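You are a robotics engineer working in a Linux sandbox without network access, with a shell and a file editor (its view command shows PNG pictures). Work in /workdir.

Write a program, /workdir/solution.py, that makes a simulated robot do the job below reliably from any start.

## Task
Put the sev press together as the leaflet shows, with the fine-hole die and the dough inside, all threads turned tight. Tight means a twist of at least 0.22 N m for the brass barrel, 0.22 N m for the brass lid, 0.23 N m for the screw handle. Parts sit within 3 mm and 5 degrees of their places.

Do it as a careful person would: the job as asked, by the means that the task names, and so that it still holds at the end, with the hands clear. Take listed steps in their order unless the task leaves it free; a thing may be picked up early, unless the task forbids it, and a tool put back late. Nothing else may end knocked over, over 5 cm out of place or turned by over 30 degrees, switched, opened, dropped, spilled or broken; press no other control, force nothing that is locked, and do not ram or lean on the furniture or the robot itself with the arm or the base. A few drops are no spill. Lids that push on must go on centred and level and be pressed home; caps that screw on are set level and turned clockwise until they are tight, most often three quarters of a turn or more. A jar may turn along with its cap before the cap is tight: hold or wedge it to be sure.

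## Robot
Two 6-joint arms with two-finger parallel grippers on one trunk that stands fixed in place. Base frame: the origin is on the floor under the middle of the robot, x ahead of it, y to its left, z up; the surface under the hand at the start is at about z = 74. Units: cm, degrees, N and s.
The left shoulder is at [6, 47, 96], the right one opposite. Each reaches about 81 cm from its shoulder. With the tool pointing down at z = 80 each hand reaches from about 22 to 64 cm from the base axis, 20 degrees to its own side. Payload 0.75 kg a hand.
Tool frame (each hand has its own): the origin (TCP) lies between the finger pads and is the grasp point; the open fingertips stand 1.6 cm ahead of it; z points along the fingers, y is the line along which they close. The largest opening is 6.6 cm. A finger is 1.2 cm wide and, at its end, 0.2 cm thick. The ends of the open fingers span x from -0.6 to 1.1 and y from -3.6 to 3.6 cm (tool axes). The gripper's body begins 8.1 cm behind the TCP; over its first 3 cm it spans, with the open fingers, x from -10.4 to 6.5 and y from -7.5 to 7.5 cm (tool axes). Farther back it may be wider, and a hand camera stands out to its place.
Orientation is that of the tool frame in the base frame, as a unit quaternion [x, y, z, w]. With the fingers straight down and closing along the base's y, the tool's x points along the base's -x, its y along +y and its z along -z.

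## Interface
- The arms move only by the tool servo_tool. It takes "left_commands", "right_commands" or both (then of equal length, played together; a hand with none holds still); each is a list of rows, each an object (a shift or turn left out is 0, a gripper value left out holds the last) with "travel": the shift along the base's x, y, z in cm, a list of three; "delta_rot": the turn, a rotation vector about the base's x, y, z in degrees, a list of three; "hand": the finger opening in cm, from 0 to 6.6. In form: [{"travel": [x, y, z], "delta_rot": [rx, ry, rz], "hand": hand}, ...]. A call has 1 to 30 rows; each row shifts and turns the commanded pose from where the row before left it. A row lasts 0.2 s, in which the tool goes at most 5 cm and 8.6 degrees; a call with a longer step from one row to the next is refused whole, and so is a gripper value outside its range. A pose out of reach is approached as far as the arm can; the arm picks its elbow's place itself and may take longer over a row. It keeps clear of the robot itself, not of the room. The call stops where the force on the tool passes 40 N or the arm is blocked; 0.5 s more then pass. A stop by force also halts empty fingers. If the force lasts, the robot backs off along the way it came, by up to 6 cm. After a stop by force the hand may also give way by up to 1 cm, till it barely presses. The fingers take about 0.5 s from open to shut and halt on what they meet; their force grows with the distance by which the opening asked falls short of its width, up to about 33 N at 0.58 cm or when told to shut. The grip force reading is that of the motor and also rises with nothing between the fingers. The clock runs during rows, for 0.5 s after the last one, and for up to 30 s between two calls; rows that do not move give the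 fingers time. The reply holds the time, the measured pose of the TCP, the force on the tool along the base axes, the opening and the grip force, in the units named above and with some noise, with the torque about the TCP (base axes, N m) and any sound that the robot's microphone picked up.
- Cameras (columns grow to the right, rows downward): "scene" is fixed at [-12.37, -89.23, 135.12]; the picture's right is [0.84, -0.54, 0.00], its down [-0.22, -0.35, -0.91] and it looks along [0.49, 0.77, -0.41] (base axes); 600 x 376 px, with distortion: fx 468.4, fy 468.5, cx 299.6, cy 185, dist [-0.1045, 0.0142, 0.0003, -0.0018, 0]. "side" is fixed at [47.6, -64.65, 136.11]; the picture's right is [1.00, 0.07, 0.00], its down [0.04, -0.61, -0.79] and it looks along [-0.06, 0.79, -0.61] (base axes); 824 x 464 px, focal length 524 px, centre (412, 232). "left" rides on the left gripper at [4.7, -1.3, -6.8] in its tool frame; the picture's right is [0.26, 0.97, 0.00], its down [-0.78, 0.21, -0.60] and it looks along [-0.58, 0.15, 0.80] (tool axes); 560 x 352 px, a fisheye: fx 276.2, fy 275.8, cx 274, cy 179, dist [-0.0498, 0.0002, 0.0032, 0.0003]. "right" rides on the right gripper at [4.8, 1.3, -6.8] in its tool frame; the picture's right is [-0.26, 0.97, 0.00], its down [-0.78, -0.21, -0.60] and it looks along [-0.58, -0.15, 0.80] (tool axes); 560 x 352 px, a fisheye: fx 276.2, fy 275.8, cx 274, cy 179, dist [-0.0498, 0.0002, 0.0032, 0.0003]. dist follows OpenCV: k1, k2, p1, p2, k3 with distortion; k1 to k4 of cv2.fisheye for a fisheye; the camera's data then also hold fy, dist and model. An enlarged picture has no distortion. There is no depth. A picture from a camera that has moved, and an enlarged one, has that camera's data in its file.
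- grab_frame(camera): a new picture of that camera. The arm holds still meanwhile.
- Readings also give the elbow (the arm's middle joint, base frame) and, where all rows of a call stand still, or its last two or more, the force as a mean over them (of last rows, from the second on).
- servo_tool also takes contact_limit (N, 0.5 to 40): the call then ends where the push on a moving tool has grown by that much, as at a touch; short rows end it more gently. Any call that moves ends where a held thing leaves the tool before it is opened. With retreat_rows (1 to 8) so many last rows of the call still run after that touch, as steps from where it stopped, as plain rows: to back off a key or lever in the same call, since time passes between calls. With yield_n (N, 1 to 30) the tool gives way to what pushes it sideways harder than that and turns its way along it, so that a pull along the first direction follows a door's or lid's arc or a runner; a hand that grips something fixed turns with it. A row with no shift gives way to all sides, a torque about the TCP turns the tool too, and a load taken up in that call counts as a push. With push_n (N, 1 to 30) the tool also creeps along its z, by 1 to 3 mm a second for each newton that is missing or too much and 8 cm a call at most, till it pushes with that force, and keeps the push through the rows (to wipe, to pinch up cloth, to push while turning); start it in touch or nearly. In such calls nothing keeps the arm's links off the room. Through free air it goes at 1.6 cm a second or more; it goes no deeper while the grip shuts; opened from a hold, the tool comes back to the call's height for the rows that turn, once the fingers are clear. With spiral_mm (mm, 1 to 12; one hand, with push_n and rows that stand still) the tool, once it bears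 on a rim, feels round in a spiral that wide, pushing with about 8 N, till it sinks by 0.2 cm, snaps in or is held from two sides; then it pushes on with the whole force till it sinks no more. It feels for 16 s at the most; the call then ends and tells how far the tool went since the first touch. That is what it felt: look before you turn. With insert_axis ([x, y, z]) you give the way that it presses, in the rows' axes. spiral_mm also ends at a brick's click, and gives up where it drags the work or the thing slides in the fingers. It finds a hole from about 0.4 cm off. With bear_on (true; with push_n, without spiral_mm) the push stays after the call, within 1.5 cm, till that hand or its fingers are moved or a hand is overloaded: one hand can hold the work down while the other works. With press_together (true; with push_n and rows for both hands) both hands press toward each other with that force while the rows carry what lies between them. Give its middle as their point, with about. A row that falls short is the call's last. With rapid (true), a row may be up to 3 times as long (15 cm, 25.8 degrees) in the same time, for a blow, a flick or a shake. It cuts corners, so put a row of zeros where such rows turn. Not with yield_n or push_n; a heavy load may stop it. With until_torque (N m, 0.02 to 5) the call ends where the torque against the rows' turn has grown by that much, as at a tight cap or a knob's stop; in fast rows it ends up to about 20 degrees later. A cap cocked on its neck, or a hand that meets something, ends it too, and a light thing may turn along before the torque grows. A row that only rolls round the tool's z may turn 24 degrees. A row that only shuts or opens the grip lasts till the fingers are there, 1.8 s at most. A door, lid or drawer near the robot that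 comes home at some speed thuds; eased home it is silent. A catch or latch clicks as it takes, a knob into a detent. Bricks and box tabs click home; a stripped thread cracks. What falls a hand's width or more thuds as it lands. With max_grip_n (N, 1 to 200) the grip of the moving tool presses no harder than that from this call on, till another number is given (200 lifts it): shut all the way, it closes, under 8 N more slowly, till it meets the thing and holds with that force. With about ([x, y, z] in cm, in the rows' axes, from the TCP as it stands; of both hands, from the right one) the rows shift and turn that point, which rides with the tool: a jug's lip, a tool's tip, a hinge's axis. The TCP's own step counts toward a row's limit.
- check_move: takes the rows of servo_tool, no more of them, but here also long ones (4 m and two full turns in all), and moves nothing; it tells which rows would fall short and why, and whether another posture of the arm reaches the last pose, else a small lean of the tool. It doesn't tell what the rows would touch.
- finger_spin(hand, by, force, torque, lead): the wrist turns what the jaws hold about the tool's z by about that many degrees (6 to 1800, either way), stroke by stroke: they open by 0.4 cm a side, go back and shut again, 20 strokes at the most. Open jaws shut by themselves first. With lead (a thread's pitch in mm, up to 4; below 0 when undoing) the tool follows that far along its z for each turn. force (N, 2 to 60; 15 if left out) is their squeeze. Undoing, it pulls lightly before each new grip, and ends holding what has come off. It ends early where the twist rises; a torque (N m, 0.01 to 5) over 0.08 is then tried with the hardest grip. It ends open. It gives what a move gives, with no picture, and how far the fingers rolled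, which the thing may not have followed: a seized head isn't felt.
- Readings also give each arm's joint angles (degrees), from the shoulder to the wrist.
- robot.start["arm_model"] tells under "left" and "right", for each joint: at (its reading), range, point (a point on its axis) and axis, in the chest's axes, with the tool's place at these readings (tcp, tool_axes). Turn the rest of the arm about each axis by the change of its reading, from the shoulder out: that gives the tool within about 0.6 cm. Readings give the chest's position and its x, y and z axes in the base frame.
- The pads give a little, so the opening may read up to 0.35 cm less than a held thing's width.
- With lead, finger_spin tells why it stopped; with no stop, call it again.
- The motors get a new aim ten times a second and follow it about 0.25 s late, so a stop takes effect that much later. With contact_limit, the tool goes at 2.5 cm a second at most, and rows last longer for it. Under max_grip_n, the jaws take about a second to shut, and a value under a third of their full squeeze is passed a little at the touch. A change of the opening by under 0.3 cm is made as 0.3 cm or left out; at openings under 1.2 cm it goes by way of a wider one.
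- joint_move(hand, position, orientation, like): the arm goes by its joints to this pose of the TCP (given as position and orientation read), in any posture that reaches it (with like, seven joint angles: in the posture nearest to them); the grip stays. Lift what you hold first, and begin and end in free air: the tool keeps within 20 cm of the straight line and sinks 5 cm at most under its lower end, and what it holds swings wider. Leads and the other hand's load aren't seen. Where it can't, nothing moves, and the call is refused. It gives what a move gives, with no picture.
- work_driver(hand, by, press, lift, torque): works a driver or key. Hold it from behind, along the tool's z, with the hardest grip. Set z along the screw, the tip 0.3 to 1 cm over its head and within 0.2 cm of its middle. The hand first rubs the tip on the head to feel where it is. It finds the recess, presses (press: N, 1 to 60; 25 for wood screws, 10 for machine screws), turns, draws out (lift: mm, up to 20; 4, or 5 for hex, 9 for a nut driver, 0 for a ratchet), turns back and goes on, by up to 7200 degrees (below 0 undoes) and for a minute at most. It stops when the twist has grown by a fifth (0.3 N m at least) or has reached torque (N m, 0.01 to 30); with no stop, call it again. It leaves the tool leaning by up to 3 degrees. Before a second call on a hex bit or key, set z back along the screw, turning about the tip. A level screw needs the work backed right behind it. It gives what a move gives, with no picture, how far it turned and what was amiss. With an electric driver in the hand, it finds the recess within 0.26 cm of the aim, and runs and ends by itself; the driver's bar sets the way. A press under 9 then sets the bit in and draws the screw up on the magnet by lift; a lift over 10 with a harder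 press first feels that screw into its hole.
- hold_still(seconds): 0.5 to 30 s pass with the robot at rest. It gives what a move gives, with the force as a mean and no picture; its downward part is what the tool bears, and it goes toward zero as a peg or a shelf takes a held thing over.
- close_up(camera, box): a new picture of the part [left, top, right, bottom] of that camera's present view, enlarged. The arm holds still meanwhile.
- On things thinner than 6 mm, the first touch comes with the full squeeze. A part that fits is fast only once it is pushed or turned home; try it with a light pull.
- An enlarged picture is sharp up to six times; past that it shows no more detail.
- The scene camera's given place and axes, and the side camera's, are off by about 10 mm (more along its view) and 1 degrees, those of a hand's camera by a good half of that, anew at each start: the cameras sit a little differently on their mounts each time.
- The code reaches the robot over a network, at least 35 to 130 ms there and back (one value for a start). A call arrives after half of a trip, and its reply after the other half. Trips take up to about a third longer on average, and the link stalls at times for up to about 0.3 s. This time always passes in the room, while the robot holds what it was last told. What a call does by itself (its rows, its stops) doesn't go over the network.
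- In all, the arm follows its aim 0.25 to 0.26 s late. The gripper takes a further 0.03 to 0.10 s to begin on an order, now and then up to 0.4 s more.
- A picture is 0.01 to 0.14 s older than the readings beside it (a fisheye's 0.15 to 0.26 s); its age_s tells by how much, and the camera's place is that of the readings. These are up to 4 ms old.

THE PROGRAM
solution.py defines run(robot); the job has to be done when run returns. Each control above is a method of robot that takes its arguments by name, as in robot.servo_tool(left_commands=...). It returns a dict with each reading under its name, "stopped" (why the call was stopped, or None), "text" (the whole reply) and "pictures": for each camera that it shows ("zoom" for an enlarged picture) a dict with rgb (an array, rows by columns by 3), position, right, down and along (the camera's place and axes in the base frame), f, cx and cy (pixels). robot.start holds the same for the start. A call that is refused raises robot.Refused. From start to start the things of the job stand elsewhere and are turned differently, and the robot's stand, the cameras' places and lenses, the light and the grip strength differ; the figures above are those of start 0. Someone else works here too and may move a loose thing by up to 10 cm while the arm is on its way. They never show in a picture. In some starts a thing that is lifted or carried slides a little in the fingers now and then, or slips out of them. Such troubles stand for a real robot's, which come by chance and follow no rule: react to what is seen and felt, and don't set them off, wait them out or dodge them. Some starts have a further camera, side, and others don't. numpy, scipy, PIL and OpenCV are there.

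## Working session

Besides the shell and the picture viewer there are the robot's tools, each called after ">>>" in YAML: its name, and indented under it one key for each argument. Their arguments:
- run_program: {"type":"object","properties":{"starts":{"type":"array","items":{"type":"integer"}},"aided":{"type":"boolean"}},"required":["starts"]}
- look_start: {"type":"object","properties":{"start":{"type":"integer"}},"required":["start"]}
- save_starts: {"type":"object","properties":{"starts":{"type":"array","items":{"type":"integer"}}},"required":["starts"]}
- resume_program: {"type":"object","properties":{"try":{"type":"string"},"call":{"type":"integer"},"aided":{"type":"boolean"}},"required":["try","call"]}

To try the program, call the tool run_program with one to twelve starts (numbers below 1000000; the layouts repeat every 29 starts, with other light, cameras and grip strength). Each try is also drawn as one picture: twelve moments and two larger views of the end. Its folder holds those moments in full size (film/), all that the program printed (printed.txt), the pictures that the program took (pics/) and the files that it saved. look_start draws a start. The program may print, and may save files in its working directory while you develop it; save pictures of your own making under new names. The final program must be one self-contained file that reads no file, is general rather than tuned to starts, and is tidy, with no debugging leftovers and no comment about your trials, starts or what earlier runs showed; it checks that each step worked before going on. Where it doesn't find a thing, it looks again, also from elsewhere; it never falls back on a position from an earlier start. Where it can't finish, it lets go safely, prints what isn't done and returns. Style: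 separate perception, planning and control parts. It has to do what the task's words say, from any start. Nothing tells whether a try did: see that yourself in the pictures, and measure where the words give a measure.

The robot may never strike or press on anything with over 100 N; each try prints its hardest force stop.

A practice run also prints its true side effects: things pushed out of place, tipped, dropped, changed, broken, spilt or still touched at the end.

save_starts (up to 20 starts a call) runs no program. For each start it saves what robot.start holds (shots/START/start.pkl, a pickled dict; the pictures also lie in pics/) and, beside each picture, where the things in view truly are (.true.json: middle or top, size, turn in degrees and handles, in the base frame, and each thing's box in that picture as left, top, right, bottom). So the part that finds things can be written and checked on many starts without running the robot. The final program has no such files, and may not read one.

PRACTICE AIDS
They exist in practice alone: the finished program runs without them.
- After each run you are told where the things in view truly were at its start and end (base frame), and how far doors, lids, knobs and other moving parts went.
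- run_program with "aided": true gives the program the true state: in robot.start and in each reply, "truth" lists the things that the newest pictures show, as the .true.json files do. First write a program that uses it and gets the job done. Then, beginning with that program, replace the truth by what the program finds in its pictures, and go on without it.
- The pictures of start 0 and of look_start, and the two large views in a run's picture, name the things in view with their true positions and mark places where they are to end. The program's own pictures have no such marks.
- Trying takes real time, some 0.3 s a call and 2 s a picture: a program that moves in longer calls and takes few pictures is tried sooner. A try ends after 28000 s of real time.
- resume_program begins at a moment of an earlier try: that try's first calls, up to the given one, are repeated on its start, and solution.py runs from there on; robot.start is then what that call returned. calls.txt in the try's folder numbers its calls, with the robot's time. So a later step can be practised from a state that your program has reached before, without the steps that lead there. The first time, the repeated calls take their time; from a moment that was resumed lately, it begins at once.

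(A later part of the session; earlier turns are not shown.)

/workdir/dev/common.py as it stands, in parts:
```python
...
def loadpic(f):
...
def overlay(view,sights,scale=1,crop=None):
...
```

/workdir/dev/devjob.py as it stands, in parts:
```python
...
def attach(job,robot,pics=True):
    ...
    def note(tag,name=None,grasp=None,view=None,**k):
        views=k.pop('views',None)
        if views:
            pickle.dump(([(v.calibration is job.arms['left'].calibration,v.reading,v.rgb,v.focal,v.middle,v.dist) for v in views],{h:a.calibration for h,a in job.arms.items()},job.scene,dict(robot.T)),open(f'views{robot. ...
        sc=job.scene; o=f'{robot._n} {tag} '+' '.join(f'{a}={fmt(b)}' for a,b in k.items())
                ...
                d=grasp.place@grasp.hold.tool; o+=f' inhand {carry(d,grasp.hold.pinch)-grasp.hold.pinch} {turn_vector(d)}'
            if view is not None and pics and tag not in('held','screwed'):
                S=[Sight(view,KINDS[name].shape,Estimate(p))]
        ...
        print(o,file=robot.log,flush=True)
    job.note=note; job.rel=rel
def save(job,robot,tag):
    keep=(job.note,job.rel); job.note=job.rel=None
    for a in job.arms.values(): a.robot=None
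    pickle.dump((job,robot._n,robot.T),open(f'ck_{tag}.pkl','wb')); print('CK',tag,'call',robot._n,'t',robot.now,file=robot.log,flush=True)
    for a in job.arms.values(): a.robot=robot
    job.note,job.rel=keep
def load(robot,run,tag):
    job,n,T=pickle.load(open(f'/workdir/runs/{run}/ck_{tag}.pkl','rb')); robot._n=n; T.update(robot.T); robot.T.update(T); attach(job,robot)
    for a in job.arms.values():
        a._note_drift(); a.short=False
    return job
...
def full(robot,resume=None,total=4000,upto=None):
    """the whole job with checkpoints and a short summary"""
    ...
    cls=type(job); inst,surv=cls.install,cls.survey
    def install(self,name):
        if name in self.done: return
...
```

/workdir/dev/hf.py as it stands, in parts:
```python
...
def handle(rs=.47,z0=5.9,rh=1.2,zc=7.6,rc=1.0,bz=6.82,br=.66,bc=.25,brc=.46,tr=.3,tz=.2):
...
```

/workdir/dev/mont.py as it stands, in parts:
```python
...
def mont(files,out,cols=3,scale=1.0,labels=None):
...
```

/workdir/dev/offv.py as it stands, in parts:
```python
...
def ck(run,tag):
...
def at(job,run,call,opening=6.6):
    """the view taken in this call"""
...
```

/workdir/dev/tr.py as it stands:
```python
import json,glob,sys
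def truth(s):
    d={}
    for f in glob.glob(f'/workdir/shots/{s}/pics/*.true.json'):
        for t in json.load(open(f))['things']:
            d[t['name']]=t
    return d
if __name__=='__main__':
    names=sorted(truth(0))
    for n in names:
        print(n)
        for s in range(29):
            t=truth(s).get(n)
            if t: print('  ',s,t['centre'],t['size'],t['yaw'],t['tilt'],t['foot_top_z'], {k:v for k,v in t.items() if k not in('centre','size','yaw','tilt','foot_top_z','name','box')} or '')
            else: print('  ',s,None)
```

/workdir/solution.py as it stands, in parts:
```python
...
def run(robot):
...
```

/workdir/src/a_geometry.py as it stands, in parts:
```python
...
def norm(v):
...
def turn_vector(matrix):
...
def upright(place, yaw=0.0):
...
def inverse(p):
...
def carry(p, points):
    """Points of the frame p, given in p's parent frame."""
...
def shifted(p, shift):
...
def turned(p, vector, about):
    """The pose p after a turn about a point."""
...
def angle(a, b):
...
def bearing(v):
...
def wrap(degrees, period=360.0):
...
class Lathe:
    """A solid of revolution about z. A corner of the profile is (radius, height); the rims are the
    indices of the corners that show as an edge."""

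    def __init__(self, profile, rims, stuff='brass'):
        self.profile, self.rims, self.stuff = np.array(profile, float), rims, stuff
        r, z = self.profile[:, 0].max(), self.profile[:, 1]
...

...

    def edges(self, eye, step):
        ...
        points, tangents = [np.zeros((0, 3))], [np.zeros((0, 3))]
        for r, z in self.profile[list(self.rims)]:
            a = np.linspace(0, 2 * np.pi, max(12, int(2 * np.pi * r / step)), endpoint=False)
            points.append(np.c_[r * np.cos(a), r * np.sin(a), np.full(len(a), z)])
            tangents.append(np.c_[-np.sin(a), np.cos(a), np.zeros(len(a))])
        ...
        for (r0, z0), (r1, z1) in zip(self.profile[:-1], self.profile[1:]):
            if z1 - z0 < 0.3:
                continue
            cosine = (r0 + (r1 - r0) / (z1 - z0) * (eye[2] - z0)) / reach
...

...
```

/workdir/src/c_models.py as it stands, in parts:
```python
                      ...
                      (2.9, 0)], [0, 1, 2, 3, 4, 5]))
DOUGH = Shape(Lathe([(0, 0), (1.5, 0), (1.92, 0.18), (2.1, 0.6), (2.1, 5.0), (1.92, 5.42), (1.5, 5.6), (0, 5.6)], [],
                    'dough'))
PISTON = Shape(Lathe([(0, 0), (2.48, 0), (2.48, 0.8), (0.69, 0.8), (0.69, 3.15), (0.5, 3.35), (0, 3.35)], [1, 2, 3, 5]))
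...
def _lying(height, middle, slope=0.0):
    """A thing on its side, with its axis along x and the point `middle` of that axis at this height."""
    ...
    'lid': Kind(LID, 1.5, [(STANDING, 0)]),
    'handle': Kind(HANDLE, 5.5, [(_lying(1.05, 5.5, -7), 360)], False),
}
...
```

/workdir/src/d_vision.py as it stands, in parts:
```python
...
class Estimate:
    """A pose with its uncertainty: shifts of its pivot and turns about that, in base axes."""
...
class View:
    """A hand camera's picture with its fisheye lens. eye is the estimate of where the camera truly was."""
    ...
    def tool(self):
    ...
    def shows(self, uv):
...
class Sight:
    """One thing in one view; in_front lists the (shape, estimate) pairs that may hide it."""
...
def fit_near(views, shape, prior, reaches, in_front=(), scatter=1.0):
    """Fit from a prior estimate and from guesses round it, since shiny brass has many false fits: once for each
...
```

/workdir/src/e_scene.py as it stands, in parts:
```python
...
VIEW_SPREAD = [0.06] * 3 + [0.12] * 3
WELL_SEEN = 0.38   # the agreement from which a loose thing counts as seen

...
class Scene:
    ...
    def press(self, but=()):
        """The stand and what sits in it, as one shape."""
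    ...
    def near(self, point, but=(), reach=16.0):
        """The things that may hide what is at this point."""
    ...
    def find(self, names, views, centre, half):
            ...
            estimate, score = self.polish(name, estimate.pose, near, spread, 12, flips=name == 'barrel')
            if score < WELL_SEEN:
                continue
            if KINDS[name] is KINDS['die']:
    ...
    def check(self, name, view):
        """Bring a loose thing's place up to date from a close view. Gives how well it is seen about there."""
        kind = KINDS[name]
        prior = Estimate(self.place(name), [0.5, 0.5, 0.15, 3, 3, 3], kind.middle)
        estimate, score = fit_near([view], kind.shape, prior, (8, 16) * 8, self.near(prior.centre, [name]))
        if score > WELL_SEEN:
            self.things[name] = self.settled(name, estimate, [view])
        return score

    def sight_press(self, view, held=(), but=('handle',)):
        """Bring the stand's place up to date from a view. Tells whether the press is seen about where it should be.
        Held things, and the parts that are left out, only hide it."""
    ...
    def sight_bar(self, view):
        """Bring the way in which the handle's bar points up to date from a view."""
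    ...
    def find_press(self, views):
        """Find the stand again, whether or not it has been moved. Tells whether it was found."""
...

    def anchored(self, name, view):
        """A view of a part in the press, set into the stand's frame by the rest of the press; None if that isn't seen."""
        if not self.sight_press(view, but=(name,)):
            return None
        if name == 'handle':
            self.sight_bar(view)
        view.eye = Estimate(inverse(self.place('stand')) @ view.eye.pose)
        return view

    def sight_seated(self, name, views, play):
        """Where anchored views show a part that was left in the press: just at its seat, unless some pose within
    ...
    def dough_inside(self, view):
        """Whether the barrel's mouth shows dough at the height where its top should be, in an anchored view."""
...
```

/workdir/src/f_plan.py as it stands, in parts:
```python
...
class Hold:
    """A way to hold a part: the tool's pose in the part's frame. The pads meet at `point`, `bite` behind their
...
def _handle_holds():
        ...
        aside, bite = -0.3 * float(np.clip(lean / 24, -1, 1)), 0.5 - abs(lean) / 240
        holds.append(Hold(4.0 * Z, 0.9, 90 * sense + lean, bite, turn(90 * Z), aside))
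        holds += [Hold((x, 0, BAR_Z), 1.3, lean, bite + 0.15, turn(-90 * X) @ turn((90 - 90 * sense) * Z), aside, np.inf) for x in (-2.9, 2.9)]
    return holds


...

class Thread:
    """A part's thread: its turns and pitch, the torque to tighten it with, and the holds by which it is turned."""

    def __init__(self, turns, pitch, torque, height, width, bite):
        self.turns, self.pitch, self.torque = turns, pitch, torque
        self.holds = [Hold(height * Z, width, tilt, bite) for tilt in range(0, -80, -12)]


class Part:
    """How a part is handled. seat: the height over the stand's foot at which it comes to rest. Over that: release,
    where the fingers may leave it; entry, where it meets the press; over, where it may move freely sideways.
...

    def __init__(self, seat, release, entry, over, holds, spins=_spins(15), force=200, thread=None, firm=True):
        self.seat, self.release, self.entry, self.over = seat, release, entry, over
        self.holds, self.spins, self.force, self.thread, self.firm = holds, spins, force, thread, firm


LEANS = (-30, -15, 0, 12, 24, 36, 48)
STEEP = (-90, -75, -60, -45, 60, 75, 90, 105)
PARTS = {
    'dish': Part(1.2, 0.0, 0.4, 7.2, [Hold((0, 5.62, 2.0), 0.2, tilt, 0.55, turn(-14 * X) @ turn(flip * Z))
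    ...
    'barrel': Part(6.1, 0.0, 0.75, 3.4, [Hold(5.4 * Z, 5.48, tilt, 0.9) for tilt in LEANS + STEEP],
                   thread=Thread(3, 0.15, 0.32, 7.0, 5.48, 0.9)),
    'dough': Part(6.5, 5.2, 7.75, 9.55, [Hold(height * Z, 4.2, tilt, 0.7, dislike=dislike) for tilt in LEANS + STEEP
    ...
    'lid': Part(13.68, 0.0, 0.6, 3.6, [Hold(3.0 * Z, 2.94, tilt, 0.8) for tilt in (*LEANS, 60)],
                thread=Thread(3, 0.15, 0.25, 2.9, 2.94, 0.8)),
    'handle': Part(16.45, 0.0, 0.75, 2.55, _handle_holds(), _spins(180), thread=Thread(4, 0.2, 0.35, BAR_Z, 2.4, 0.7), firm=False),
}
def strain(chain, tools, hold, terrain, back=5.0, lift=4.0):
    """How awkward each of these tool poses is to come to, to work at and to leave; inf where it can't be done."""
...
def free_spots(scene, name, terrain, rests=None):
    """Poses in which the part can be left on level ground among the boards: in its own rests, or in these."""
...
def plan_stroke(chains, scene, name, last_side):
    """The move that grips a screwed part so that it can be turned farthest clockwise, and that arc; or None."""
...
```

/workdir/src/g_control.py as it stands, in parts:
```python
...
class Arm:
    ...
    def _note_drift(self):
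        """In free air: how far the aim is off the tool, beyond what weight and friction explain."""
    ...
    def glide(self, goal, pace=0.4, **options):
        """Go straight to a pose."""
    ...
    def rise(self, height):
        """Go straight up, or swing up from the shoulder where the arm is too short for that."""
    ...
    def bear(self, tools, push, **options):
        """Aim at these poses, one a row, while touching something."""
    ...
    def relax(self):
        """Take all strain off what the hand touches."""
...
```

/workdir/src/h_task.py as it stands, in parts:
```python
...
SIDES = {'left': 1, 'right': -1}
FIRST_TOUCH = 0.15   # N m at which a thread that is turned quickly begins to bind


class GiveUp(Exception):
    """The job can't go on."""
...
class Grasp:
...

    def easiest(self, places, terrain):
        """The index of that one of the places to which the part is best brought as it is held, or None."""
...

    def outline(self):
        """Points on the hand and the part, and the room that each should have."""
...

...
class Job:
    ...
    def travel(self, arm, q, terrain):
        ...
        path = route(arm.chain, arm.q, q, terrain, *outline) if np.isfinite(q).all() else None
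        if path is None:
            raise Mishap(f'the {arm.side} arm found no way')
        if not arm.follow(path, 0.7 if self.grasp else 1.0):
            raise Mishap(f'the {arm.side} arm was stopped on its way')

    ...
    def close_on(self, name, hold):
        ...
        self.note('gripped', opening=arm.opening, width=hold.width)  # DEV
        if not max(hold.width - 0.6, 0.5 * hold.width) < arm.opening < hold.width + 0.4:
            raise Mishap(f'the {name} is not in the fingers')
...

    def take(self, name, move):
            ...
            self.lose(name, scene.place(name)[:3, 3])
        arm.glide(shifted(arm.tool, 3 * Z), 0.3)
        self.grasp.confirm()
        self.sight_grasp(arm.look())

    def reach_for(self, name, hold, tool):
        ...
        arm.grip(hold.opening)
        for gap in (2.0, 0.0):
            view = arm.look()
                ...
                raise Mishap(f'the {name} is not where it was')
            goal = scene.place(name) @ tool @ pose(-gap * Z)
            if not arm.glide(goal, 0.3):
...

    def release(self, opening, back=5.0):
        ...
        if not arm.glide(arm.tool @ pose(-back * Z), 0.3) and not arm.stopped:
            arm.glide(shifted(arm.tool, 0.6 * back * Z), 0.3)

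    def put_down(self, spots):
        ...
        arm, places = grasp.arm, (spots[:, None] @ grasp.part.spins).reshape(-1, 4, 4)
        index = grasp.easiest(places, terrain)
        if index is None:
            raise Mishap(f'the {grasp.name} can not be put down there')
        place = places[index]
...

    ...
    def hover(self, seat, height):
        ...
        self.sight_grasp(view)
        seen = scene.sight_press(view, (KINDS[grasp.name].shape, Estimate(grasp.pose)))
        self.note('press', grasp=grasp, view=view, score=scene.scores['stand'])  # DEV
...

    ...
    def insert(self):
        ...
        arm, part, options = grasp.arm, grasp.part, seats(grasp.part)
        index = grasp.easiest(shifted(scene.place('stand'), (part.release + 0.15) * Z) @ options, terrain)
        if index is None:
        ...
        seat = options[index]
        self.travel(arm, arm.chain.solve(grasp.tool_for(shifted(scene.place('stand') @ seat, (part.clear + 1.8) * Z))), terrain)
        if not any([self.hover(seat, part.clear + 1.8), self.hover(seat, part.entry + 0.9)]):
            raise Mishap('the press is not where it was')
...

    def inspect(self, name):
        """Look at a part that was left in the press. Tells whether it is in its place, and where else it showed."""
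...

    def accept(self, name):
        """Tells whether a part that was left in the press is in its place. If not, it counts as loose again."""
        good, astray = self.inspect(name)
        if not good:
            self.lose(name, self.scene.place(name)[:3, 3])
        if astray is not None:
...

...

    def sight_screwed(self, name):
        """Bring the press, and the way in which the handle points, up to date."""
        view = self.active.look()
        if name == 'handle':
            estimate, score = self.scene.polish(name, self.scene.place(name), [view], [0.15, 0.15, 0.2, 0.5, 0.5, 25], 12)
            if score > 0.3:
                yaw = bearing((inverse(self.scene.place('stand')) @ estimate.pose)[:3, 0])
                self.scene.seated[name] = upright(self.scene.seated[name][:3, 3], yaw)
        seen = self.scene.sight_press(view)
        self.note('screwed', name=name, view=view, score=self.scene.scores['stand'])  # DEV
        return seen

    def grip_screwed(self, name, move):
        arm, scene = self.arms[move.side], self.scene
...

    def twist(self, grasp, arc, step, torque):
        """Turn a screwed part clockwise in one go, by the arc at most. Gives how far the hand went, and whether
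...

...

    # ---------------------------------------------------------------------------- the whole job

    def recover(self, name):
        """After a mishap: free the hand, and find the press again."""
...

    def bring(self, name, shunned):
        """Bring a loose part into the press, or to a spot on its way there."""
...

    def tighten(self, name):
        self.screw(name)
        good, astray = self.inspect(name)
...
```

```bash
cd /workdir && cat > /tmp/ed.py <<'EOF'
def sub(f,a,b,n=1):
    s=open(f).read(); assert s.count(a)>=1,(f,a[:60]); assert n!=1 or s.count(a)==1,(f,a[:60],s.count(a)); open(f,'w').write(s.replace(a,b))
def between(f,a,b,new):
    s=open(f).read(); i=s.index(a); j=s.index(b,i) if b else len(s); open(f,'w').write(s[:i]+new+s[j:])
a,b,c,d,e,f,g,h=['/workdir/src/'+n+'.py' for n in 'a_geometry b_kinematics c_models d_vision e_scene f_plan g_control h_task'.split()]
EOF
cp /tmp/ed.py dev/ed.py; cd dev && python - <<'EOF'
from ed import *
sub(f,"Hold(4.0 * Z, 0.9, 90 * sense + lean,","Hold((4.0 - abs(lean) / 60) * Z, 0.9, 90 * sense + lean,")
sub(f,"for x in (-2.9, 2.9)]","for x in (-3.2, 3.2)]")

between(h,'    def easiest(self','    def outline','''    def easiest(self, places, terrain, lift=2.5):
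        """The index of that one of the places to which the part is best brought as it is held, or None."""
        cost = strain(self.arm.chain, self.tool_for(places), self.hold, terrain, 3.0, lift)
        return int(cost.argmin()) if np.isfinite(cost).any() else None

''')
sub(h,'''        if path is None:
            raise Mishap(f'the {arm.side} arm found no way')''','''        if path is None:
            self.note('no way', dump=(arm.chain, arm.q, q, terrain.height, outline))  # DEV
            raise Mishap(f'the {arm.side} arm found no way')''')
sub(h,"hold.width - 0.6, 0.5","hold.width - 0.9, 0.5")
sub(h,"        arm.glide(shifted(arm.tool, 3 * Z), 0.3)\n        self.grasp.confirm()","        arm.rise(3)\n        self.grasp.confirm()")
between(h,"        for gap in (2.0, 0.0):","            goal = scene.place(name) @ tool",'''        for gap, least in ((2.0, WELL_SEEN), (0.0, 0.25)):
            view = arm.look()
            score = scene.check(name, view)
            self.note('check', name=name, view=view, score=score)  # DEV
            if score < least:
                raise Mishap(f'the {name} is not where it was')
''')
sub(h,"            arm.glide(shifted(arm.tool, 0.6 * back * Z), 0.3)","            arm.rise(0.6 * back)")
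sub(h,"        index = grasp.easiest(places, terrain)\n        if index is None:\n            raise Mishap(f'the {grasp.name} can not be put down there')",
      "        index = grasp.easiest(shifted_all(places, 0.3 * Z), terrain)\n        if index is None:\n            raise Mishap(f'the {grasp.name} can not be put down there')")
sub(h,"shifted_all(places, 0.3 * Z)","pose(0.3 * Z) @ places")
sub(h,"seen = scene.sight_press(view, (KINDS[grasp.name].shape, Estimate(grasp.pose)))","seen = scene.sight_press(view, [(KINDS[grasp.name].shape, Estimate(grasp.pose))])")
between(h,"        index = grasp.easiest(shifted(scene.place('stand'), (part.release","        if index is None:","""        low = part.release + 0.5
        index = grasp.easiest(shifted(scene.place('stand'), low * Z) @ options, terrain, part.over - low)
""")
sub(h,"(part.clear + 1.8) * Z","part.over * Z")
sub(h,"self.hover(seat, part.clear + 1.8)","self.hover(seat, part.over)")

between(h,'    def inspect(self','    def accept(self','''    def inspect(self, name, play):
        """Look at a part that was left in the press. Tells whether it is in its place, and where else it showed."""
        scene, kind, views, astray = self.scene, KINDS[name], [], None
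        target = carry(scene.place(name), kind.shape.corners[:, 2].max() * Z)
        for arm in sorted(self.nearest(target), key=lambda arm: arm is not self.active):
            for lean, aside in ((0, 0), (15, 15), (15, -15)) if name == 'dough' else ((45, 0), (35, 35), (35, -35)):
                view = self.view_of(arm, target, 20, self.terrain(), lean, aside)
                if view is None or not scene.anchor(name, view):
                    continue
                views.append(view)
                seat = scene.seated[name]
                place = (seat if scene.dough_inside(view) else None) if name == 'dough' else scene.sight_seated(name, views, play)
                self.note('inspect', name=name, view=view, score=scene.scores[name], off=None if place is None else place[:3, 3] - seat[:3, 3], lean=None if place is None else angle(place[:3, 2], Z))  # DEV
                if place is not None:
                    off = carry(place, kind.middle) - carry(seat, kind.middle)
                    if norm(off[:2]) < 0.25 and abs(off[2]) < 0.25 and angle(place[:3, 2], Z) < 4:
                        return True, None
                astray = place
            if views:
                break
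        return False, astray

''')
sub(h,"        good, astray = self.inspect(name)\n        if not good:\n            self.lose","        good, astray = self.inspect(name, [0.35, 0.35, 0.4, 4, 4, 2])\n        if not good:\n            self.lose")
sub(e,'''    def anchored(self, name, view):
        """A view of a part in the press, set into the stand's frame by the rest of the press; None if that isn't seen."""
        if not self.sight_press(view, but=(name,)):
            return None''','''    def anchor(self, name, view):
        """Set a view of a part in the press into the stand's frame, by the rest of the press. Tells whether that shows."""
        if not self.sight_press(view, but=(name,)):
            return False''')
sub(e,"@ view.eye.pose)\n        return view\n","@ view.eye.pose)\n        return True\n")

between(h,'    def sight_screwed(self','    def grip_screwed','''    def sight_screwed(self, name):
        """Bring the press, and the way in which the handle points, up to date."""
        view = self.active.look()
        seen = self.scene.sight_press(view)
        if name == 'handle':
            self.scene.sight_bar(view)
        self.note('screwed', name=name, view=view, score=self.scene.scores['stand'], bar=self.scene.scores.get('bar'))  # DEV
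        return seen

''')
between(h,'    def twist(self','    # ---------------------------------------------------------------------------- the whole job','''    def stroke(self, grasp, arc, stops):
        """Turn a screwed part clockwise with one grip, by the arc at most: quickly till it binds, then slowly against
        the full torque. stops counts how often in a row it has bound. Gives how far the hand went, and the new count."""
        arm, thread = grasp.arm, grasp.part.thread
        start, axis, gone = arm.tool, self.scene.place(grasp.name)[:3, 3], 0.0
        centring = (axis - carry(start, grasp.hold.pinch)) * [1, 1, 0]
        for _ in range(12):
            if gone > arc - 5 or stops >= TIGHT or not grasp.holding:
                break
            step, torque = (2.0, thread.torque) if stops else (7 / (1 - grasp.hold.tilt / 40), FIRST_TOUCH)
            end = min(arc, gone + 27 * step)
            tools = [shifted(turned(shifted(start, centring * np.clip(a / 45, 0, 1)), -a * Z, axis), -a / 360 * thread.pitch * Z)
                     for a in np.linspace(gone, end, int((end - gone) / step) + 2)[1:]]
            arm.relax()
            whole = arm.bear(tools, (-2 * Z, grasp.foot), rest=0, until_torque=torque)
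            middle = (gone + end) / 2
            went = wrap(-turn_vector(arm.tool @ inverse(start))[2] - middle) + middle - gone
            self.note('twist', arc=end - gone, went=went, stop=arm.bound, M=arm.torque, F=arm.force, z=carry(arm.tool, grasp.hold.pinch)[2] - TABLE)  # DEV
            gone, stops = gone + went, stops + 1 if arm.bound else stops * (went < 30)
            if not whole and not arm.bound:
                break
        return gone, stops

    def screw(self, name):
        """Turn a part down its thread, stroke by stroke. Tells whether it has come to withstand the full torque."""
        scene, part, thread = self.scene, PARTS[name], PARTS[name].thread
        turns, stops, jams = (part.seat - scene.seated[name][2, 3]) / thread.pitch, 0, 0
        for _ in range(60):
            planned = plan_stroke(self.chains, scene, name, self.active and self.active.side)
            if planned is None:
                raise Mishap(f'the {name} can not be reached for turning')
            move, arc = planned
            self.note('stroke', side=move.side, tilt=move.hold.tilt, arc=arc, turns=turns)  # DEV
            gone, stops = self.stroke(self.grip_screwed(name, move), arc, stops)
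            self.release(move.hold.opening, BACK_OFF)
            turns += gone / 360
            scene.seated[name] = upright(part.height(turns) * Z, bearing(scene.seated[name][:3, 0]) - gone)
            if name == 'handle':
                self.sight_screwed(name)
            if stops >= TIGHT:
                if turns > 0.6 * thread.turns or jams > 1:
                    break
                stops, jams = 0, jams + 1
            if turns > thread.turns + thread.spare:
                break
        self.note('tight', turns=turns, stops=stops)  # DEV
        return stops >= TIGHT

    def tighten(self, name):
        """Screw a part home. The threads lie in a row, so the torque that the handle withstands goes through all."""
        scene, part = self.scene, PARTS[name]
        tight = self.screw(name)
        scene.seated[name][2, 3] = part.height(part.thread.turns)
        down, astray = self.inspect(name, [0.06, 0.06, 0.45, 0.5, 0.5, 2])
        if not down:
            if astray is not None:
                scene.seated[name][2, 3] = np.clip(astray[2, 3], scene.seated[name][2, 3], part.seat)
            raise Mishap(f'the {name} is not seen to be down')
        if not tight and name == 'handle':
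            raise Mishap('the handle has not come tight')

''')
sub(h,"FIRST_TOUCH = 0.15   # N m at which a thread that is turned quickly begins to bind\n","FIRST_TOUCH = 0.15   # N m at which a thread that is turned quickly begins to bind\nTIGHT = 3            # how often in a row a tight thread binds\n")
between(h,'    def recover(self','    def bring(self','''    def set_aside(self):
        """Leave the held part on the table: as it rests best, or else just as it is held."""
        grasp, arm, terrain = self.grasp, self.grasp.arm, self.terrain()
        arm.relax()
        arm.rise(3)
        self.sight_grasp(arm.look())
        as_held = pose((0, 0, 0), grasp.pose[:3, :3])
        as_held[2, 3] = -carry(as_held, KINDS[grasp.name].shape.skin)[:, 2].min()
        for rests in (None, None, [(as_held, 360)], [(as_held, 360)]):
            try:
                if grasp.holding:
                    return self.put_down(free_spots(self.scene, grasp.name, terrain, rests))
            except Mishap as mishap:
                print(f'Also, {mishap}.')
        if grasp.holding:
            arm.glide(shifted(arm.tool, (TABLE - grasp.pose[2, 3]) * Z), 0.2, contact_limit=8)

    def recover(self, name):
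        """After a mishap: free the hand, and find the press again."""
        scene, arm = self.scene, self.active
        if self.grasp and self.grasp.holding:
            self.set_aside()
        if self.grasp:
            self.lose(name, arm.tool[:3, 3])
        if arm:
            self.release(min(OPEN, arm.opening + 2.2 * arm.shut), 4.0)
        for _ in range(2):
            views = self.look_round(scene.place('stand')[:3, 3])
            if views and scene.find_press(views):
                return
        raise GiveUp('the press was not found again')

''')
between(h,"    def tighten(self, name):\n        self.screw(name)","    def install(self","")
between(f,'class Thread:','class Part:','''class Thread:
    """A part's thread: its turns and pitch, the torque to tighten it with, how many turns more are tried if it
    doesn't bind, and the holds by which it is turned."""

    def __init__(self, turns, pitch, torque, spare, height, width, bite):
        self.turns, self.pitch, self.torque, self.spare = turns, pitch, torque, spare
        self.holds = [Hold(height * Z, width, tilt, bite) for tilt in range(0, -80, -12)]


''')
sub(f,"Thread(3, 0.15, 0.32, 7.0,","Thread(3, 0.15, 0.32, 1.0, 7.0,")
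sub(f,"Thread(3, 0.15, 0.25, 2.9,","Thread(3, 0.15, 0.25, 0.6, 2.9,")
sub(f,"Thread(4, 0.2, 0.35, BAR_Z,","Thread(4, 0.2, 0.35, 2.5, BAR_Z,")
sub(f,"= holds, spins, force, thread, firm\n",'''= holds, spins, force, thread, firm

    def height(self, turns):
        """Its height in the press after so many turns down its thread."""
        return self.seat - min(turns, self.thread.turns) * self.thread.pitch
''')
# dev harness
D='/workdir/dev/devjob.py'
sub(D,"        views=k.pop('views',None)\n","        views=k.pop('views',None)\n        if 'dump' in k: pickle.dump(k.pop('dump'),open(f'dump{robot._n:04d}.pkl','wb'))\n")
sub(D,"            if view is not None and pics and tag not in('held','screwed'):","            if view is not None and pics and tag not in('held','screwed','inspect'):")
sub(D,"    job.note=note; job.rel=rel\n","""    job.note=note; job.rel=rel
    import g_control
    if not hasattr(g_control.Arm,'_look'): g_control.Arm._look=g_control.Arm.look
    def look(arm):
        v=arm._look(); G=job.grasp
        with open('looks.pkl','ab') as F: pickle.dump(dict(call=robot._n,side=arm.side,reading=arm.reading,opening=arm.opening,scene=job.scene,grasp=G and (G.name,G.place,G.hold),T=robot.T,off=arm.calibration.offset),F)
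        return v
    g_control.Arm.look=look
""")
sub(D,"a._note_drift(); a.short=False","a._note_drift(); a.short=False; a.shut=getattr(a,'shut',False)")
open('/workdir/dev/offv.py','a').write('''
def looks(run):
    """call -> record of each look; rec.view() gives the View"""
    job=ck(run,[os.path.basename(f)[3:-4] for f in glob.glob(f'/workdir/runs/{run}/ck_*.pkl')][0]); R=[]
    with open(f'/workdir/runs/{run}/looks.pkl','rb') as F:
        for _ in range(5000):
            try: R.append(pickle.load(F))
            except EOFError: break
    fs=sorted(glob.glob(f'/workdir/runs/{run}/pics/*.png'),key=lambda f:int(os.path.basename(f).split('_')[0]))
    fs=[f for f in fs if int(os.path.basename(f).split('_')[0])>0][-len(R):]
    class Rec:
        def view(s): return View(loadpic(s.file),job.arms[s.side].calibration,s.reading,s.opening)
    out={}
    for r,f in zip(R,fs):
        x=Rec(); x.__dict__.update(r); x.file=f; x.job=job; out[r['call']]=x
    return out
''')
EOF
cat > /workdir/dev/build.py <<'EOF'
"""concatenate src/ into one file: build.py [out]"""
import glob,sys,re
out=sys.argv[1] if len(sys.argv)>1 else '/workdir/solution.py'
head=open('/workdir/src/HEAD.txt').read()
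parts=[''.join(l for l in open(f) if not l.rstrip().endswith('# DEV')).strip('\n') for f in sorted(glob.glob('/workdir/src/[a-h]_*.py'))]
s=head+'\n'+'\n\n\n'.join(parts)+'\n'
compile(s,out,'exec'); open(out,'w').write(s); print(out,len(s.split('\n')),'lines')
EOF
cat > /workdir/src/HEAD.txt <<'EOF'
"""Puts the sev press together: dish, yoke, fine-hole die, barrel, dough, piston, lid and handle.

Perception  fits models of the things to the edges in the hand cameras' pictures, and learns each arm's errors from them.
Planning    chooses the hand, the hold, the route, and the strokes that turn a thread.
Control     moves an arm's true joints against their sag and friction.
The job     brings each part to the press, looks that it is in its place, and screws it tight.
"""
EOF
cat > /workdir/dev/stub.sh <<'EOF'
#!/bin/sh
# stub.sh ["args"]
printf 'import sys\nsys.path.insert(0,"/workdir/dev")\nfrom devjob import *\ndef run(robot): full(robot%s)\n' "$1" > /workdir/solution.py
EOF
chmod +x /workdir/dev/stub.sh; cd /workdir && python dev/build.py /tmp/sol.py && cd dev && python -c "
from devjob import *
print(len(PARTS['handle'].holds))"; cat common.py
```

```text
/tmp/sol.py 2015 lines
42
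import sys,pickle,json,glob,os
sys.path.insert(0,'/workdir/dev'); sys.path.insert(0,'/workdir/src')
import numpy as np, cv2
from PIL import Image
from mont import mont
from tr import truth
np.set_printoptions(precision=2,suppress=True,linewidth=170)
def loadpic(f):
    p=json.load(open(f[:-4]+'.json')); p['rgb']=np.array(Image.open(f).convert('RGB')); return p
def overlay(view,sights,scale=1,crop=None):
    im=view.rgb.copy()
    if scale!=1: im=cv2.resize(im,None,fx=scale,fy=scale,interpolation=cv2.INTER_CUBIC)
    U=[]
    for s in sights:
        if s.view is not view: continue
        s.trace(); U.append(s.uv)
        for u,v in s.uv: cv2.circle(im,(int(((u+.5)*scale-.5)*16),int(((v+.5)*scale-.5)*16)),12,(0,0,255),-1,cv2.LINE_AA,4)
    if crop and U and len(np.vstack(U)):
        U=np.vstack(U)*scale; lo=np.maximum(U.min(0)-crop,0).astype(int); hi=(U.max(0)+crop).astype(int); im=im[lo[1]:hi[1],lo[0]:hi[0]]
    return im
```

```bash
cd /workdir/dev && cat > t1.py <<'EOF'
from offv import *
import re,time
for s in (0,2,9,14,19,25):
    run=f'032_start{s}'; part=None; first={}
    out=[]
    for l in open(f'/workdir/runs/{run}/log.txt'):
        w=l.split()
        if w[0]=='CK': part=w[1]
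        if len(w)>1 and w[1]=='check' and first.get(part,0)<2:
            first[part]=first.get(part,0)+1
            if first[part]==1: job=ck(run,part); sc=job.scene; sc.scores={}
            if part not in sc.things: continue
            v=at(job,run,int(w[0]),PARTS[part].holds[0].opening); p0=sc.place(part).copy(); t=time.time()
            a=sc.check(part,v); t=time.time()-t; keep=sc.things[part]; d=carry(keep.pose,KINDS[part].middle)-carry(p0,KINDS[part].middle)
            b=[]
            for off in ((0,9,0),(7,0,0),(-3,-3,0)):
                sc.things[part]=Estimate(shifted(p0,np.array(off,float))); b.append(sc.check(part,v))
            sc.things[part]=keep
            out.append(f'{part[:3]} {a:.2f} d{norm(d[:2]):.1f},{d[2]:.1f} t{angle(keep.pose[:3,2],Z):.0f} [{max(b):.2f}]')
    print(s,' | '.join(out),f'{t:.1f}s',flush=True)
EOF
timeout 550 python t1.py
```

```text
0 dis 0.51 d0.1,0.0 t0 [0.18] | dis 0.63 d0.2,0.0 t0 [0.15] | yok 0.59 d0.0,-0.1 t0 [0.21] | yok 0.58 d0.0,-0.0 t0 [0.19] | die 0.66 d0.2,0.0 t16 [0.17] | die 0.63 d0.1,0.0 t17 [0.22] | bar 0.57 d0.3,-0.1 t85 [0.22] | bar 0.54 d0.0,0.1 t85 [0.14] | dou 0.88 d0.0,-0.0 t0 [0.20] | dou 0.66 d0.0,0.0 t0 [0.31] | pis 0.78 d0.1,0.1 t0 [0.12] | pis 0.74 d0.2,-0.1 t0 [0.13] | lid 0.67 d0.1,0.0 t0 [0.15] | lid 0.64 d0.0,0.0 t0 [0.22] 0.3s
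2 dis 0.73 d0.1,0.0 t0 [0.19] | dis 0.66 d0.0,-0.0 t0 [0.25] | yok 0.61 d0.1,0.1 t0 [0.18] | yok 0.56 d0.0,0.0 t0 [0.21] | die 0.58 d0.1,-0.0 t0 [0.18] | die 0.67 d0.1,0.0 t0 [0.17] | bar 0.52 d0.5,-0.0 t93 [0.16] | bar 0.62 d0.0,0.0 t93 [0.21] | dou 0.00 d0.0,0.0 t1 [0.16] | dou 0.91 d0.1,-0.0 t0 [0.26] | pis 0.74 d0.0,-0.0 t0 [0.13] | pis 0.70 d0.0,0.0 t0 [0.10] | lid 0.66 d0.0,-0.0 t0 [0.12] | lid 0.68 d0.0,0.0 t0 [0.13] | han 0.37 d0.0,0.0 t82 [0.17] | han 0.38 d0.0,0.0 t82 [0.17] 0.4s
9 dis 0.62 d0.2,0.1 t0 [0.11] | dis 0.60 d0.0,-0.0 t0 [0.17] | yok 0.65 d0.1,-0.0 t0 [0.17] | yok 0.63 d0.1,0.0 t0 [0.17] | die 0.64 d0.0,0.1 t0 [0.15] | die 0.52 d0.1,-0.0 t0 [0.15] | bar 0.60 d0.4,0.0 t93 [0.21] | bar 0.57 d0.1,-0.0 t92 [0.08] | dou 0.95 d0.1,0.0 t0 [0.36] | dou 0.94 d0.0,0.0 t0 [0.39] | pis 0.75 d0.1,-0.0 t0 [0.10] | pis 0.71 d0.1,0.1 t0 [0.12] | lid 0.72 d0.1,0.0 t0 [0.14] | lid 0.65 d0.0,0.1 t0 [0.12] 0.3s
14 dis 0.09 d0.0,0.0 t16 [0.15] | dis 0.00 d0.0,0.0 t16 [0.00] | yok 0.59 d0.1,0.0 t0 [0.16] | yok 0.58 d0.0,0.0 t0 [0.15] | die 0.57 d0.2,0.0 t0 [0.14] | die 0.65 d0.0,0.1 t0 [0.12] | bar 0.60 d0.7,-0.1 t90 [0.24] | bar 0.56 d0.0,0.0 t89 [0.21] | dou 0.89 d0.0,-0.1 t90 [0.37] | dou 0.89 d0.1,0.0 t90 [0.70] | pis 0.75 d0.1,-0.0 t0 [0.09] | pis 0.69 d0.0,0.0 t0 [0.10] | lid 0.63 d0.1,0.0 t0 [0.12] | lid 0.66 d0.1,0.1 t0 [0.14] | han 0.58 d0.1,-0.1 t86 [0.16] | han 0.56 d0.1,0.1 t87 [0.14] 0.4s
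19 dis 0.63 d0.1,0.1 t0 [0.17] | dis 0.54 d0.0,-0.0 t0 [0.20] | yok 0.68 d0.1,-0.1 t0 [0.18] | yok 0.60 d0.1,-0.0 t0 [0.15] | die 0.71 d0.1,-0.0 t21 [0.11] | die 0.77 d0.0,0.1 t21 [0.13] | bar 0.51 d0.0,-0.1 t100 [0.24] | bar 0.48 d0.0,0.0 t100 [0.21] | dou 0.89 d0.2,0.1 t1 [0.42] | dou 0.85 d0.0,0.0 t0 [0.54] | pis 0.70 d0.2,-0.0 t0 [0.13] | pis 0.08 d0.0,0.0 t0 [0.20] | lid 0.60 d0.1,-0.0 t0 [0.14] | lid 0.50 d0.0,-0.0 t0 [0.14] | han 0.58 d0.1,-0.1 t84 [0.22] | han 0.45 d0.3,-0.0 t86 [0.17] 0.4s
25 dis 0.73 d0.2,0.0 t0 [0.20] | dis 0.64 d0.2,0.0 t0 [0.13] | yok 0.61 d0.2,0.1 t0 [0.16] | yok 0.55 d0.0,0.0 t0 [0.15] | die 0.76 d0.2,0.0 t21 [0.21] | die 0.67 d0.1,0.0 t22 [0.21] | bar 0.56 d0.2,-0.0 t89 [0.23] | bar 0.56 d0.1,-0.0 t89 [0.23] | dou 0.94 d0.0,-0.0 t0 [0.42] | dou 0.93 d0.1,-0.0 t0 [0.69] | pis 0.72 d0.0,-0.0 t0 [0.12] | pis 0.70 d0.0,0.1 t0 [0.11] | lid 0.67 d0.1,0.0 t0 [0.13] | lid 0.62 d0.0,0.0 t0 [0.15] | han 0.63 d0.0,-0.0 t85 [0.32] | han 0.73 d0.0,-0.0 t86 [0.35] 0.4s
```

```bash
cd /workdir/dev && python - <<'EOF'
from ed import *
sub(a,'''    indices of the corners that show as an edge."""

    def __init__(self, profile, rims, stuff='brass'):
        self.profile, self.rims, self.stuff = np.array(profile, float), rims, stuff''','''    indices of the corners that show as an edge. Soft corners show only where they make the outline."""

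    def __init__(self, profile, rims, stuff='brass', soft=()):
        self.profile, self.rims, self.stuff, self.soft = np.array(profile, float), rims, stuff, soft''')
sub(a,'''        for r, z in self.profile[list(self.rims)]:
            a = np.linspace(0, 2 * np.pi, max(12, int(2 * np.pi * r / step)), endpoint=False)
''','''        for index in (*self.rims, *self.soft):
            r, z = self.profile[index]
            a = np.linspace(0, 2 * np.pi, max(12, int(2 * np.pi * r / step)), endpoint=False)
            if index in self.soft:
                outward = eye[0] * np.cos(a) + eye[1] * np.sin(a) - r
                facing = [dz * outward - dr * (eye[2] - z) for dr, dz in np.diff(self.profile[index - 1:index + 2], axis=0)]
                a = a[facing[0] * facing[1] < 0]
''')
sub(a,"            if z1 - z0 < 0.3:\n","            if z1 - z0 < (0.1 if self.soft else 0.3):\n")
sub(c,"(0, 5.6)], [],\n                    'dough'))","(0, 5.6)], [],\n                    'dough', range(1, 7)))")
EOF
cat > t1.py <<'EOF'
from offv import *
import re,time
ims=[]
for s,P in ((0,'dough'),(2,'dough'),(9,'dough'),(14,'dough'),(19,'dough'),(25,'dough'),(2,'handle'),(19,'handle')):
    run=f'032_start{s}'; part=None; first={}
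    out=[]
    for l in open(f'/workdir/runs/{run}/log.txt'):
        w=l.split()
        if w[0]=='CK': part=w[1]
        if len(w)>1 and w[1]=='check' and first.get(part,0)<2 and part==P:
            first[part]=first.get(part,0)+1
            if first[part]==1: job=ck(run,part); sc=job.scene; sc.scores={}
            v=at(job,run,int(w[0]),PARTS[part].holds[0].opening); p0=sc.place(part).copy(); t=time.time()
            a=sc.check(part,v); t=time.time()-t; keep=sc.things[part]; d=carry(keep.pose,KINDS[part].middle)-carry(p0,KINDS[part].middle)
            b=[]
            if first[part]==1: ims.append(cv2.resize(overlay(v,[Sight(v,KINDS[part].shape,keep)],2,30),(380,300)))
            for off in ((0,9,0),(7,0,0),(-3,-3,0)):
                sc.things[part]=Estimate(shifted(p0,np.array(off,float))); b.append(sc.check(part,v))
            sc.things[part]=keep
            out.append(f'{part[:3]} {a:.2f} d{norm(d[:2]):.1f},{d[2]:.1f} t{angle(keep.pose[:3,2],Z):.0f} [{max(b):.2f}]')
    print(s,' | '.join(out),f'{t:.1f}s',flush=True)
mont(ims,'/tmp/m.png',4)
EOF
timeout 550 python t1.py
```

```text
0 dou 0.78 d0.0,-0.1 t0 [0.17] | dou 0.66 d0.0,0.0 t0 [0.20] 0.3s
2 dou 0.80 d0.0,-0.1 t0 [0.21] | dou 0.85 d0.1,-0.0 t0 [0.18] 0.2s
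9 dou 0.88 d0.1,-0.0 t0 [0.17] | dou 0.82 d0.0,0.0 t0 [0.17] 0.2s
14 dou 0.79 d0.0,-0.1 t91 [0.23] | dou 0.72 d0.1,0.0 t90 [0.27] 0.3s
19 dou 0.74 d0.2,0.0 t0 [0.27] | dou 0.74 d0.0,-0.0 t1 [0.32] 0.2s
25 dou 0.90 d0.0,-0.0 t0 [0.21] | dou 0.86 d0.0,-0.0 t0 [0.30] 0.3s
2 han 0.37 d0.0,0.0 t82 [0.17] | han 0.38 d0.0,0.0 t82 [0.17] 0.3s
19 han 0.58 d0.1,-0.1 t84 [0.22] | han 0.45 d0.3,-0.0 t86 [0.17] 0.3s
```

View /tmp/m.png

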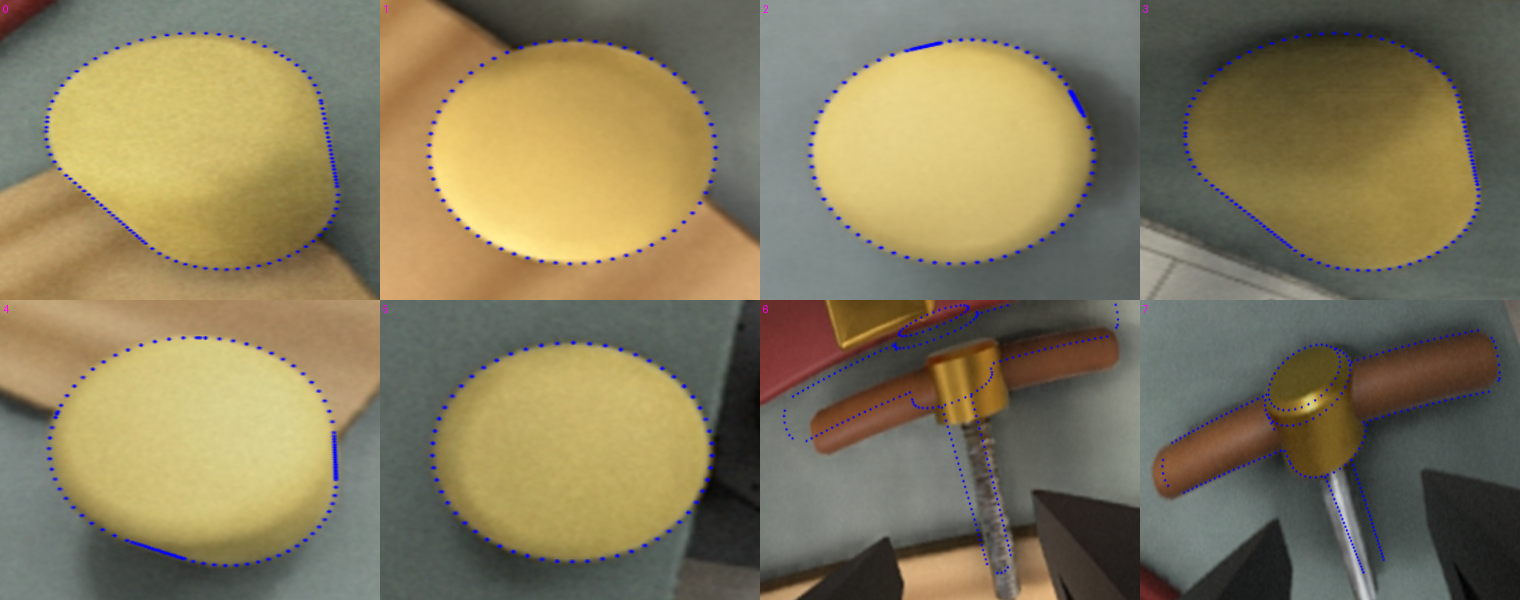

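```bash
cd /workdir/dev && grep -h FOUND ../runs/032*/log.txt; grep -h "check" ../runs/032_start2/log.txt | tail -4;  grep -h "check" ../runs/032_start19/log.txt | tail -2; python - <<'EOF'
from tr import truth
for s in range(29):
    t=truth(s)['screw handle']; print(s,t['centre'],t['tilt'],t['foot_top_z'],end=' | ')
EOF
```

```text
FOUND dis:0.55/0.2/0 yok:0.56/0.1/0 die:0.64/0.1/-0 bar:0.64/0.2/1 dou:0.81/0.1/1 pis:0.65/0.1/0 lid:0.67/0.1/0 han:0.53/0.2/-3
FOUND dis:0.55/84.4/16 yok:0.56/0.2/0 die:0.53/0.2/1 bar:0.62/0.2/-0 dou:0.87/0.1/1 pis:0.68/0.1/0 lid:0.64/0.2/0 han:0.55/0.2/-0
FOUND dis:0.56/0.2/0 yok:0.64/0.3/0 die:0.60/0.2/1 bar:0.52/0.2/-0 dou:0.75/0.1/1 pis:0.64/0.1/0 lid:0.58/0.2/0 han:0.58/0.1/-2
FOUND dis:0.52/0.3/0 yok:0.63/0.3/2 die:0.61/0.5/0 bar:0.57/0.2/-1 dou:0.84/0.2/1 pis:0.65/0.2/0 lid:0.66/0.3/0 han:0.65/0.2/-1
FOUND dis:0.53/0.2/0 yok:0.59/0.3/1 die:0.58/0.5/-1 bar:0.57/0.2/-0 dou:0.82/0.1/0 pis:0.72/0.1/0 lid:0.69/0.2/0 han:0.61/0.1/-1
FOUND dis:0.53/0.4/0 yok:0.67/0.3/0 die:0.61/0.2/0 bar:0.54/0.6/1 dou:0.80/0.4/0 pis:0.74/0.2/0 lid:0.70/0.3/0 han:0.48/0.2/1
484 check score=0.69 lid at [ -4.37 -30.18   2.95] tilt 0.0 | err [-0.37  0.02 -0.05] truetilt 0
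724 check score=0.26 handle at [  1.91 -12.89   1.93] tilt 82.5 | err [-0.59  1.11  0.53] truetilt 93 yawerr 3.6
743 check score=0.67 handle at [  2.32 -13.98   1.29] tilt 93.6 | err [-0.18  0.02 -0.11] truetilt 93 yawerr 0.6
750 check score=0.60 handle at [  2.33 -13.98   1.26] tilt 93.8 | err [-0.17  0.02 -0.14] truetilt 93 yawerr 0.2
1196 check score=0.59 handle at [-15.75   3.44   1.31] tilt 90.9 | err [-0.05 -0.06  0.11] truetilt 90 yawerr -0.4
1199 check score=0.56 handle at [-15.87   3.4    1.05] tilt 90.6 | err [-0.17 -0.1  -0.15] truetilt 90 yawerr 0.2
0 [58.7, -13.8, 74.9] 83 [72.6, 77.3] | 1 [33.9, -15.3, 75.2] 90 [74.0, 76.4] | 2 [42.4, -14.3, 76.0] 83 [74.3, 77.6] | 3 [36.2, 7.7, 75.2] 90 [74.0, 76.4] | 4 [35.1, -9.0, 75.2] 90 [74.0, 76.4] | 5 [32.8, -7.7, 75.2] 90 [74.0, 76.4] | 6 [26.1, -12.4, 75.0] 83 [72.5, 77.4] | 7 [50.2, -16.5, 76.2] 90 [75.0, 77.4] | 8 [29.1, -19.7, 75.5] 95 [73.7, 77.3] | 9 [22.7, -19.0, 75.0] 82 [72.5, 77.5] | 10 [40.6, -6.6, 76.2] 90 [75.0, 77.4] | 11 [51.9, -19.5, 76.2] 90 [75.0, 77.4] | 12 [30.4, -33.6, 75.6] 97 [74.0, 77.2] | 13 [45.5, -40.8, 75.2] 90 [74.0, 76.4] | 14 [31.2, -12.7, 75.2] 90 [74.0, 76.4] | 15 [33.9, -19.5, 75.5] 91 [73.4, 77.5] | 16 [26.5, -7.7, 75.5] 95 [74.0, 77.1] | 17 [27.1, 7.4, 75.5] 95 [74.0, 77.1] | 18 [27.2, -24.3, 76.2] 90 [75.0, 77.4] | 19 [40.2, 3.0, 75.2] 90 [73.4, 77.0] | 20 [30.4, -3.3, 75.6] 96 [73.3, 77.9] | 21 [34.8, 3.3, 75.2] 90 [74.0, 76.4] | 22 [28.4, 2.7, 75.2] 90 [74.0, 76.4] | 23 [40.1, -34.8, 75.2] 90 [73.4, 77.0] | 24 [25.9, -27.9, 76.2] 90 [75.0, 77.4] | 25 [50.9, -1.1, 75.2] 90 [74.0, 76.4] | 26 [42.4, -15.8, 76.2] 90 [75.0, 77.4] | 27 [31.7, -13.6, 75.2] 90 [73.4, 77.0] | 28 [25.1, -27.3, 75.1] 89 [73.2, 77.0] | 
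```

```bash
cd /workdir/dev && python - <<'EOF'
from ed import *
sub(c,"[(_lying(1.05, 5.5, -7), 360)], False)","[(_lying(1.2, 5.5), 360), (_lying(1.05, 5.5, -7), 360)], False)")
between(e,"        prior = Estimate(self.place(name), [0.5, 0.5, 0.15","        if score > WELL_SEEN:","""        prior = Estimate(self.place(name), [0.5, 0.5, 0.15, 3, 3, 3], kind.middle)
        in_front = self.near(prior.centre, [name])
        estimate, score = fit_near([view], kind.shape, prior, (8, 16) * 8, in_front)
        if score < 0.5:
            wide, better = fit_near([view], kind.shape, Estimate(prior.pose, [1.2, 1.2, 0.4, 7, 7, 9], kind.middle), (16, 32) * 20, in_front)
            if better > max(0.5, score + 0.08):
                estimate, score = wide, better
""")
sub(e,"WELL_SEEN = 0.38 ","WELL_SEEN = 0.4  ")
sub(e,"            if score < WELL_SEEN:\n                continue","            if score < 0.38:\n                continue")
sub(h,"(0.0, 0.25)):","(0.0, 0.3)):")
EOF
sed -i 's/^for s,P in .*/for s,P in ((2,"handle"),(19,"handle"),(14,"handle"),(25,"handle"),(19,"barrel"),(19,"dough")):/' t1.py; timeout 550 python t1.py; ./stub.sh; cat ../solution.py
```

```text
2 han 0.63 d1.1,-1.0 t92 [0.17] | han 0.64 d0.0,-0.0 t92 [0.16] 0.4s
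19 han 0.58 d0.1,-0.0 t90 [0.22] | han 0.56 d0.2,-0.1 t90 [0.23] 1.2s
14 han 0.58 d0.1,0.0 t91 [0.16] | han 0.56 d0.1,0.0 t91 [0.15] 0.4s
25 han 0.63 d0.1,0.1 t90 [0.32] | han 0.75 d0.0,0.0 t90 [0.31] 0.4s
19 bar 0.51 d0.0,-0.1 t100 [0.24] | bar 0.48 d0.0,0.0 t100 [0.21] 1.2s
19 dou 0.74 d0.2,0.0 t0 [0.27] | dou 0.74 d0.0,-0.0 t1 [0.32] 0.2s
import sys
sys.path.insert(0,"/workdir/dev")
from devjob import *
def run(robot): full(robot)
```

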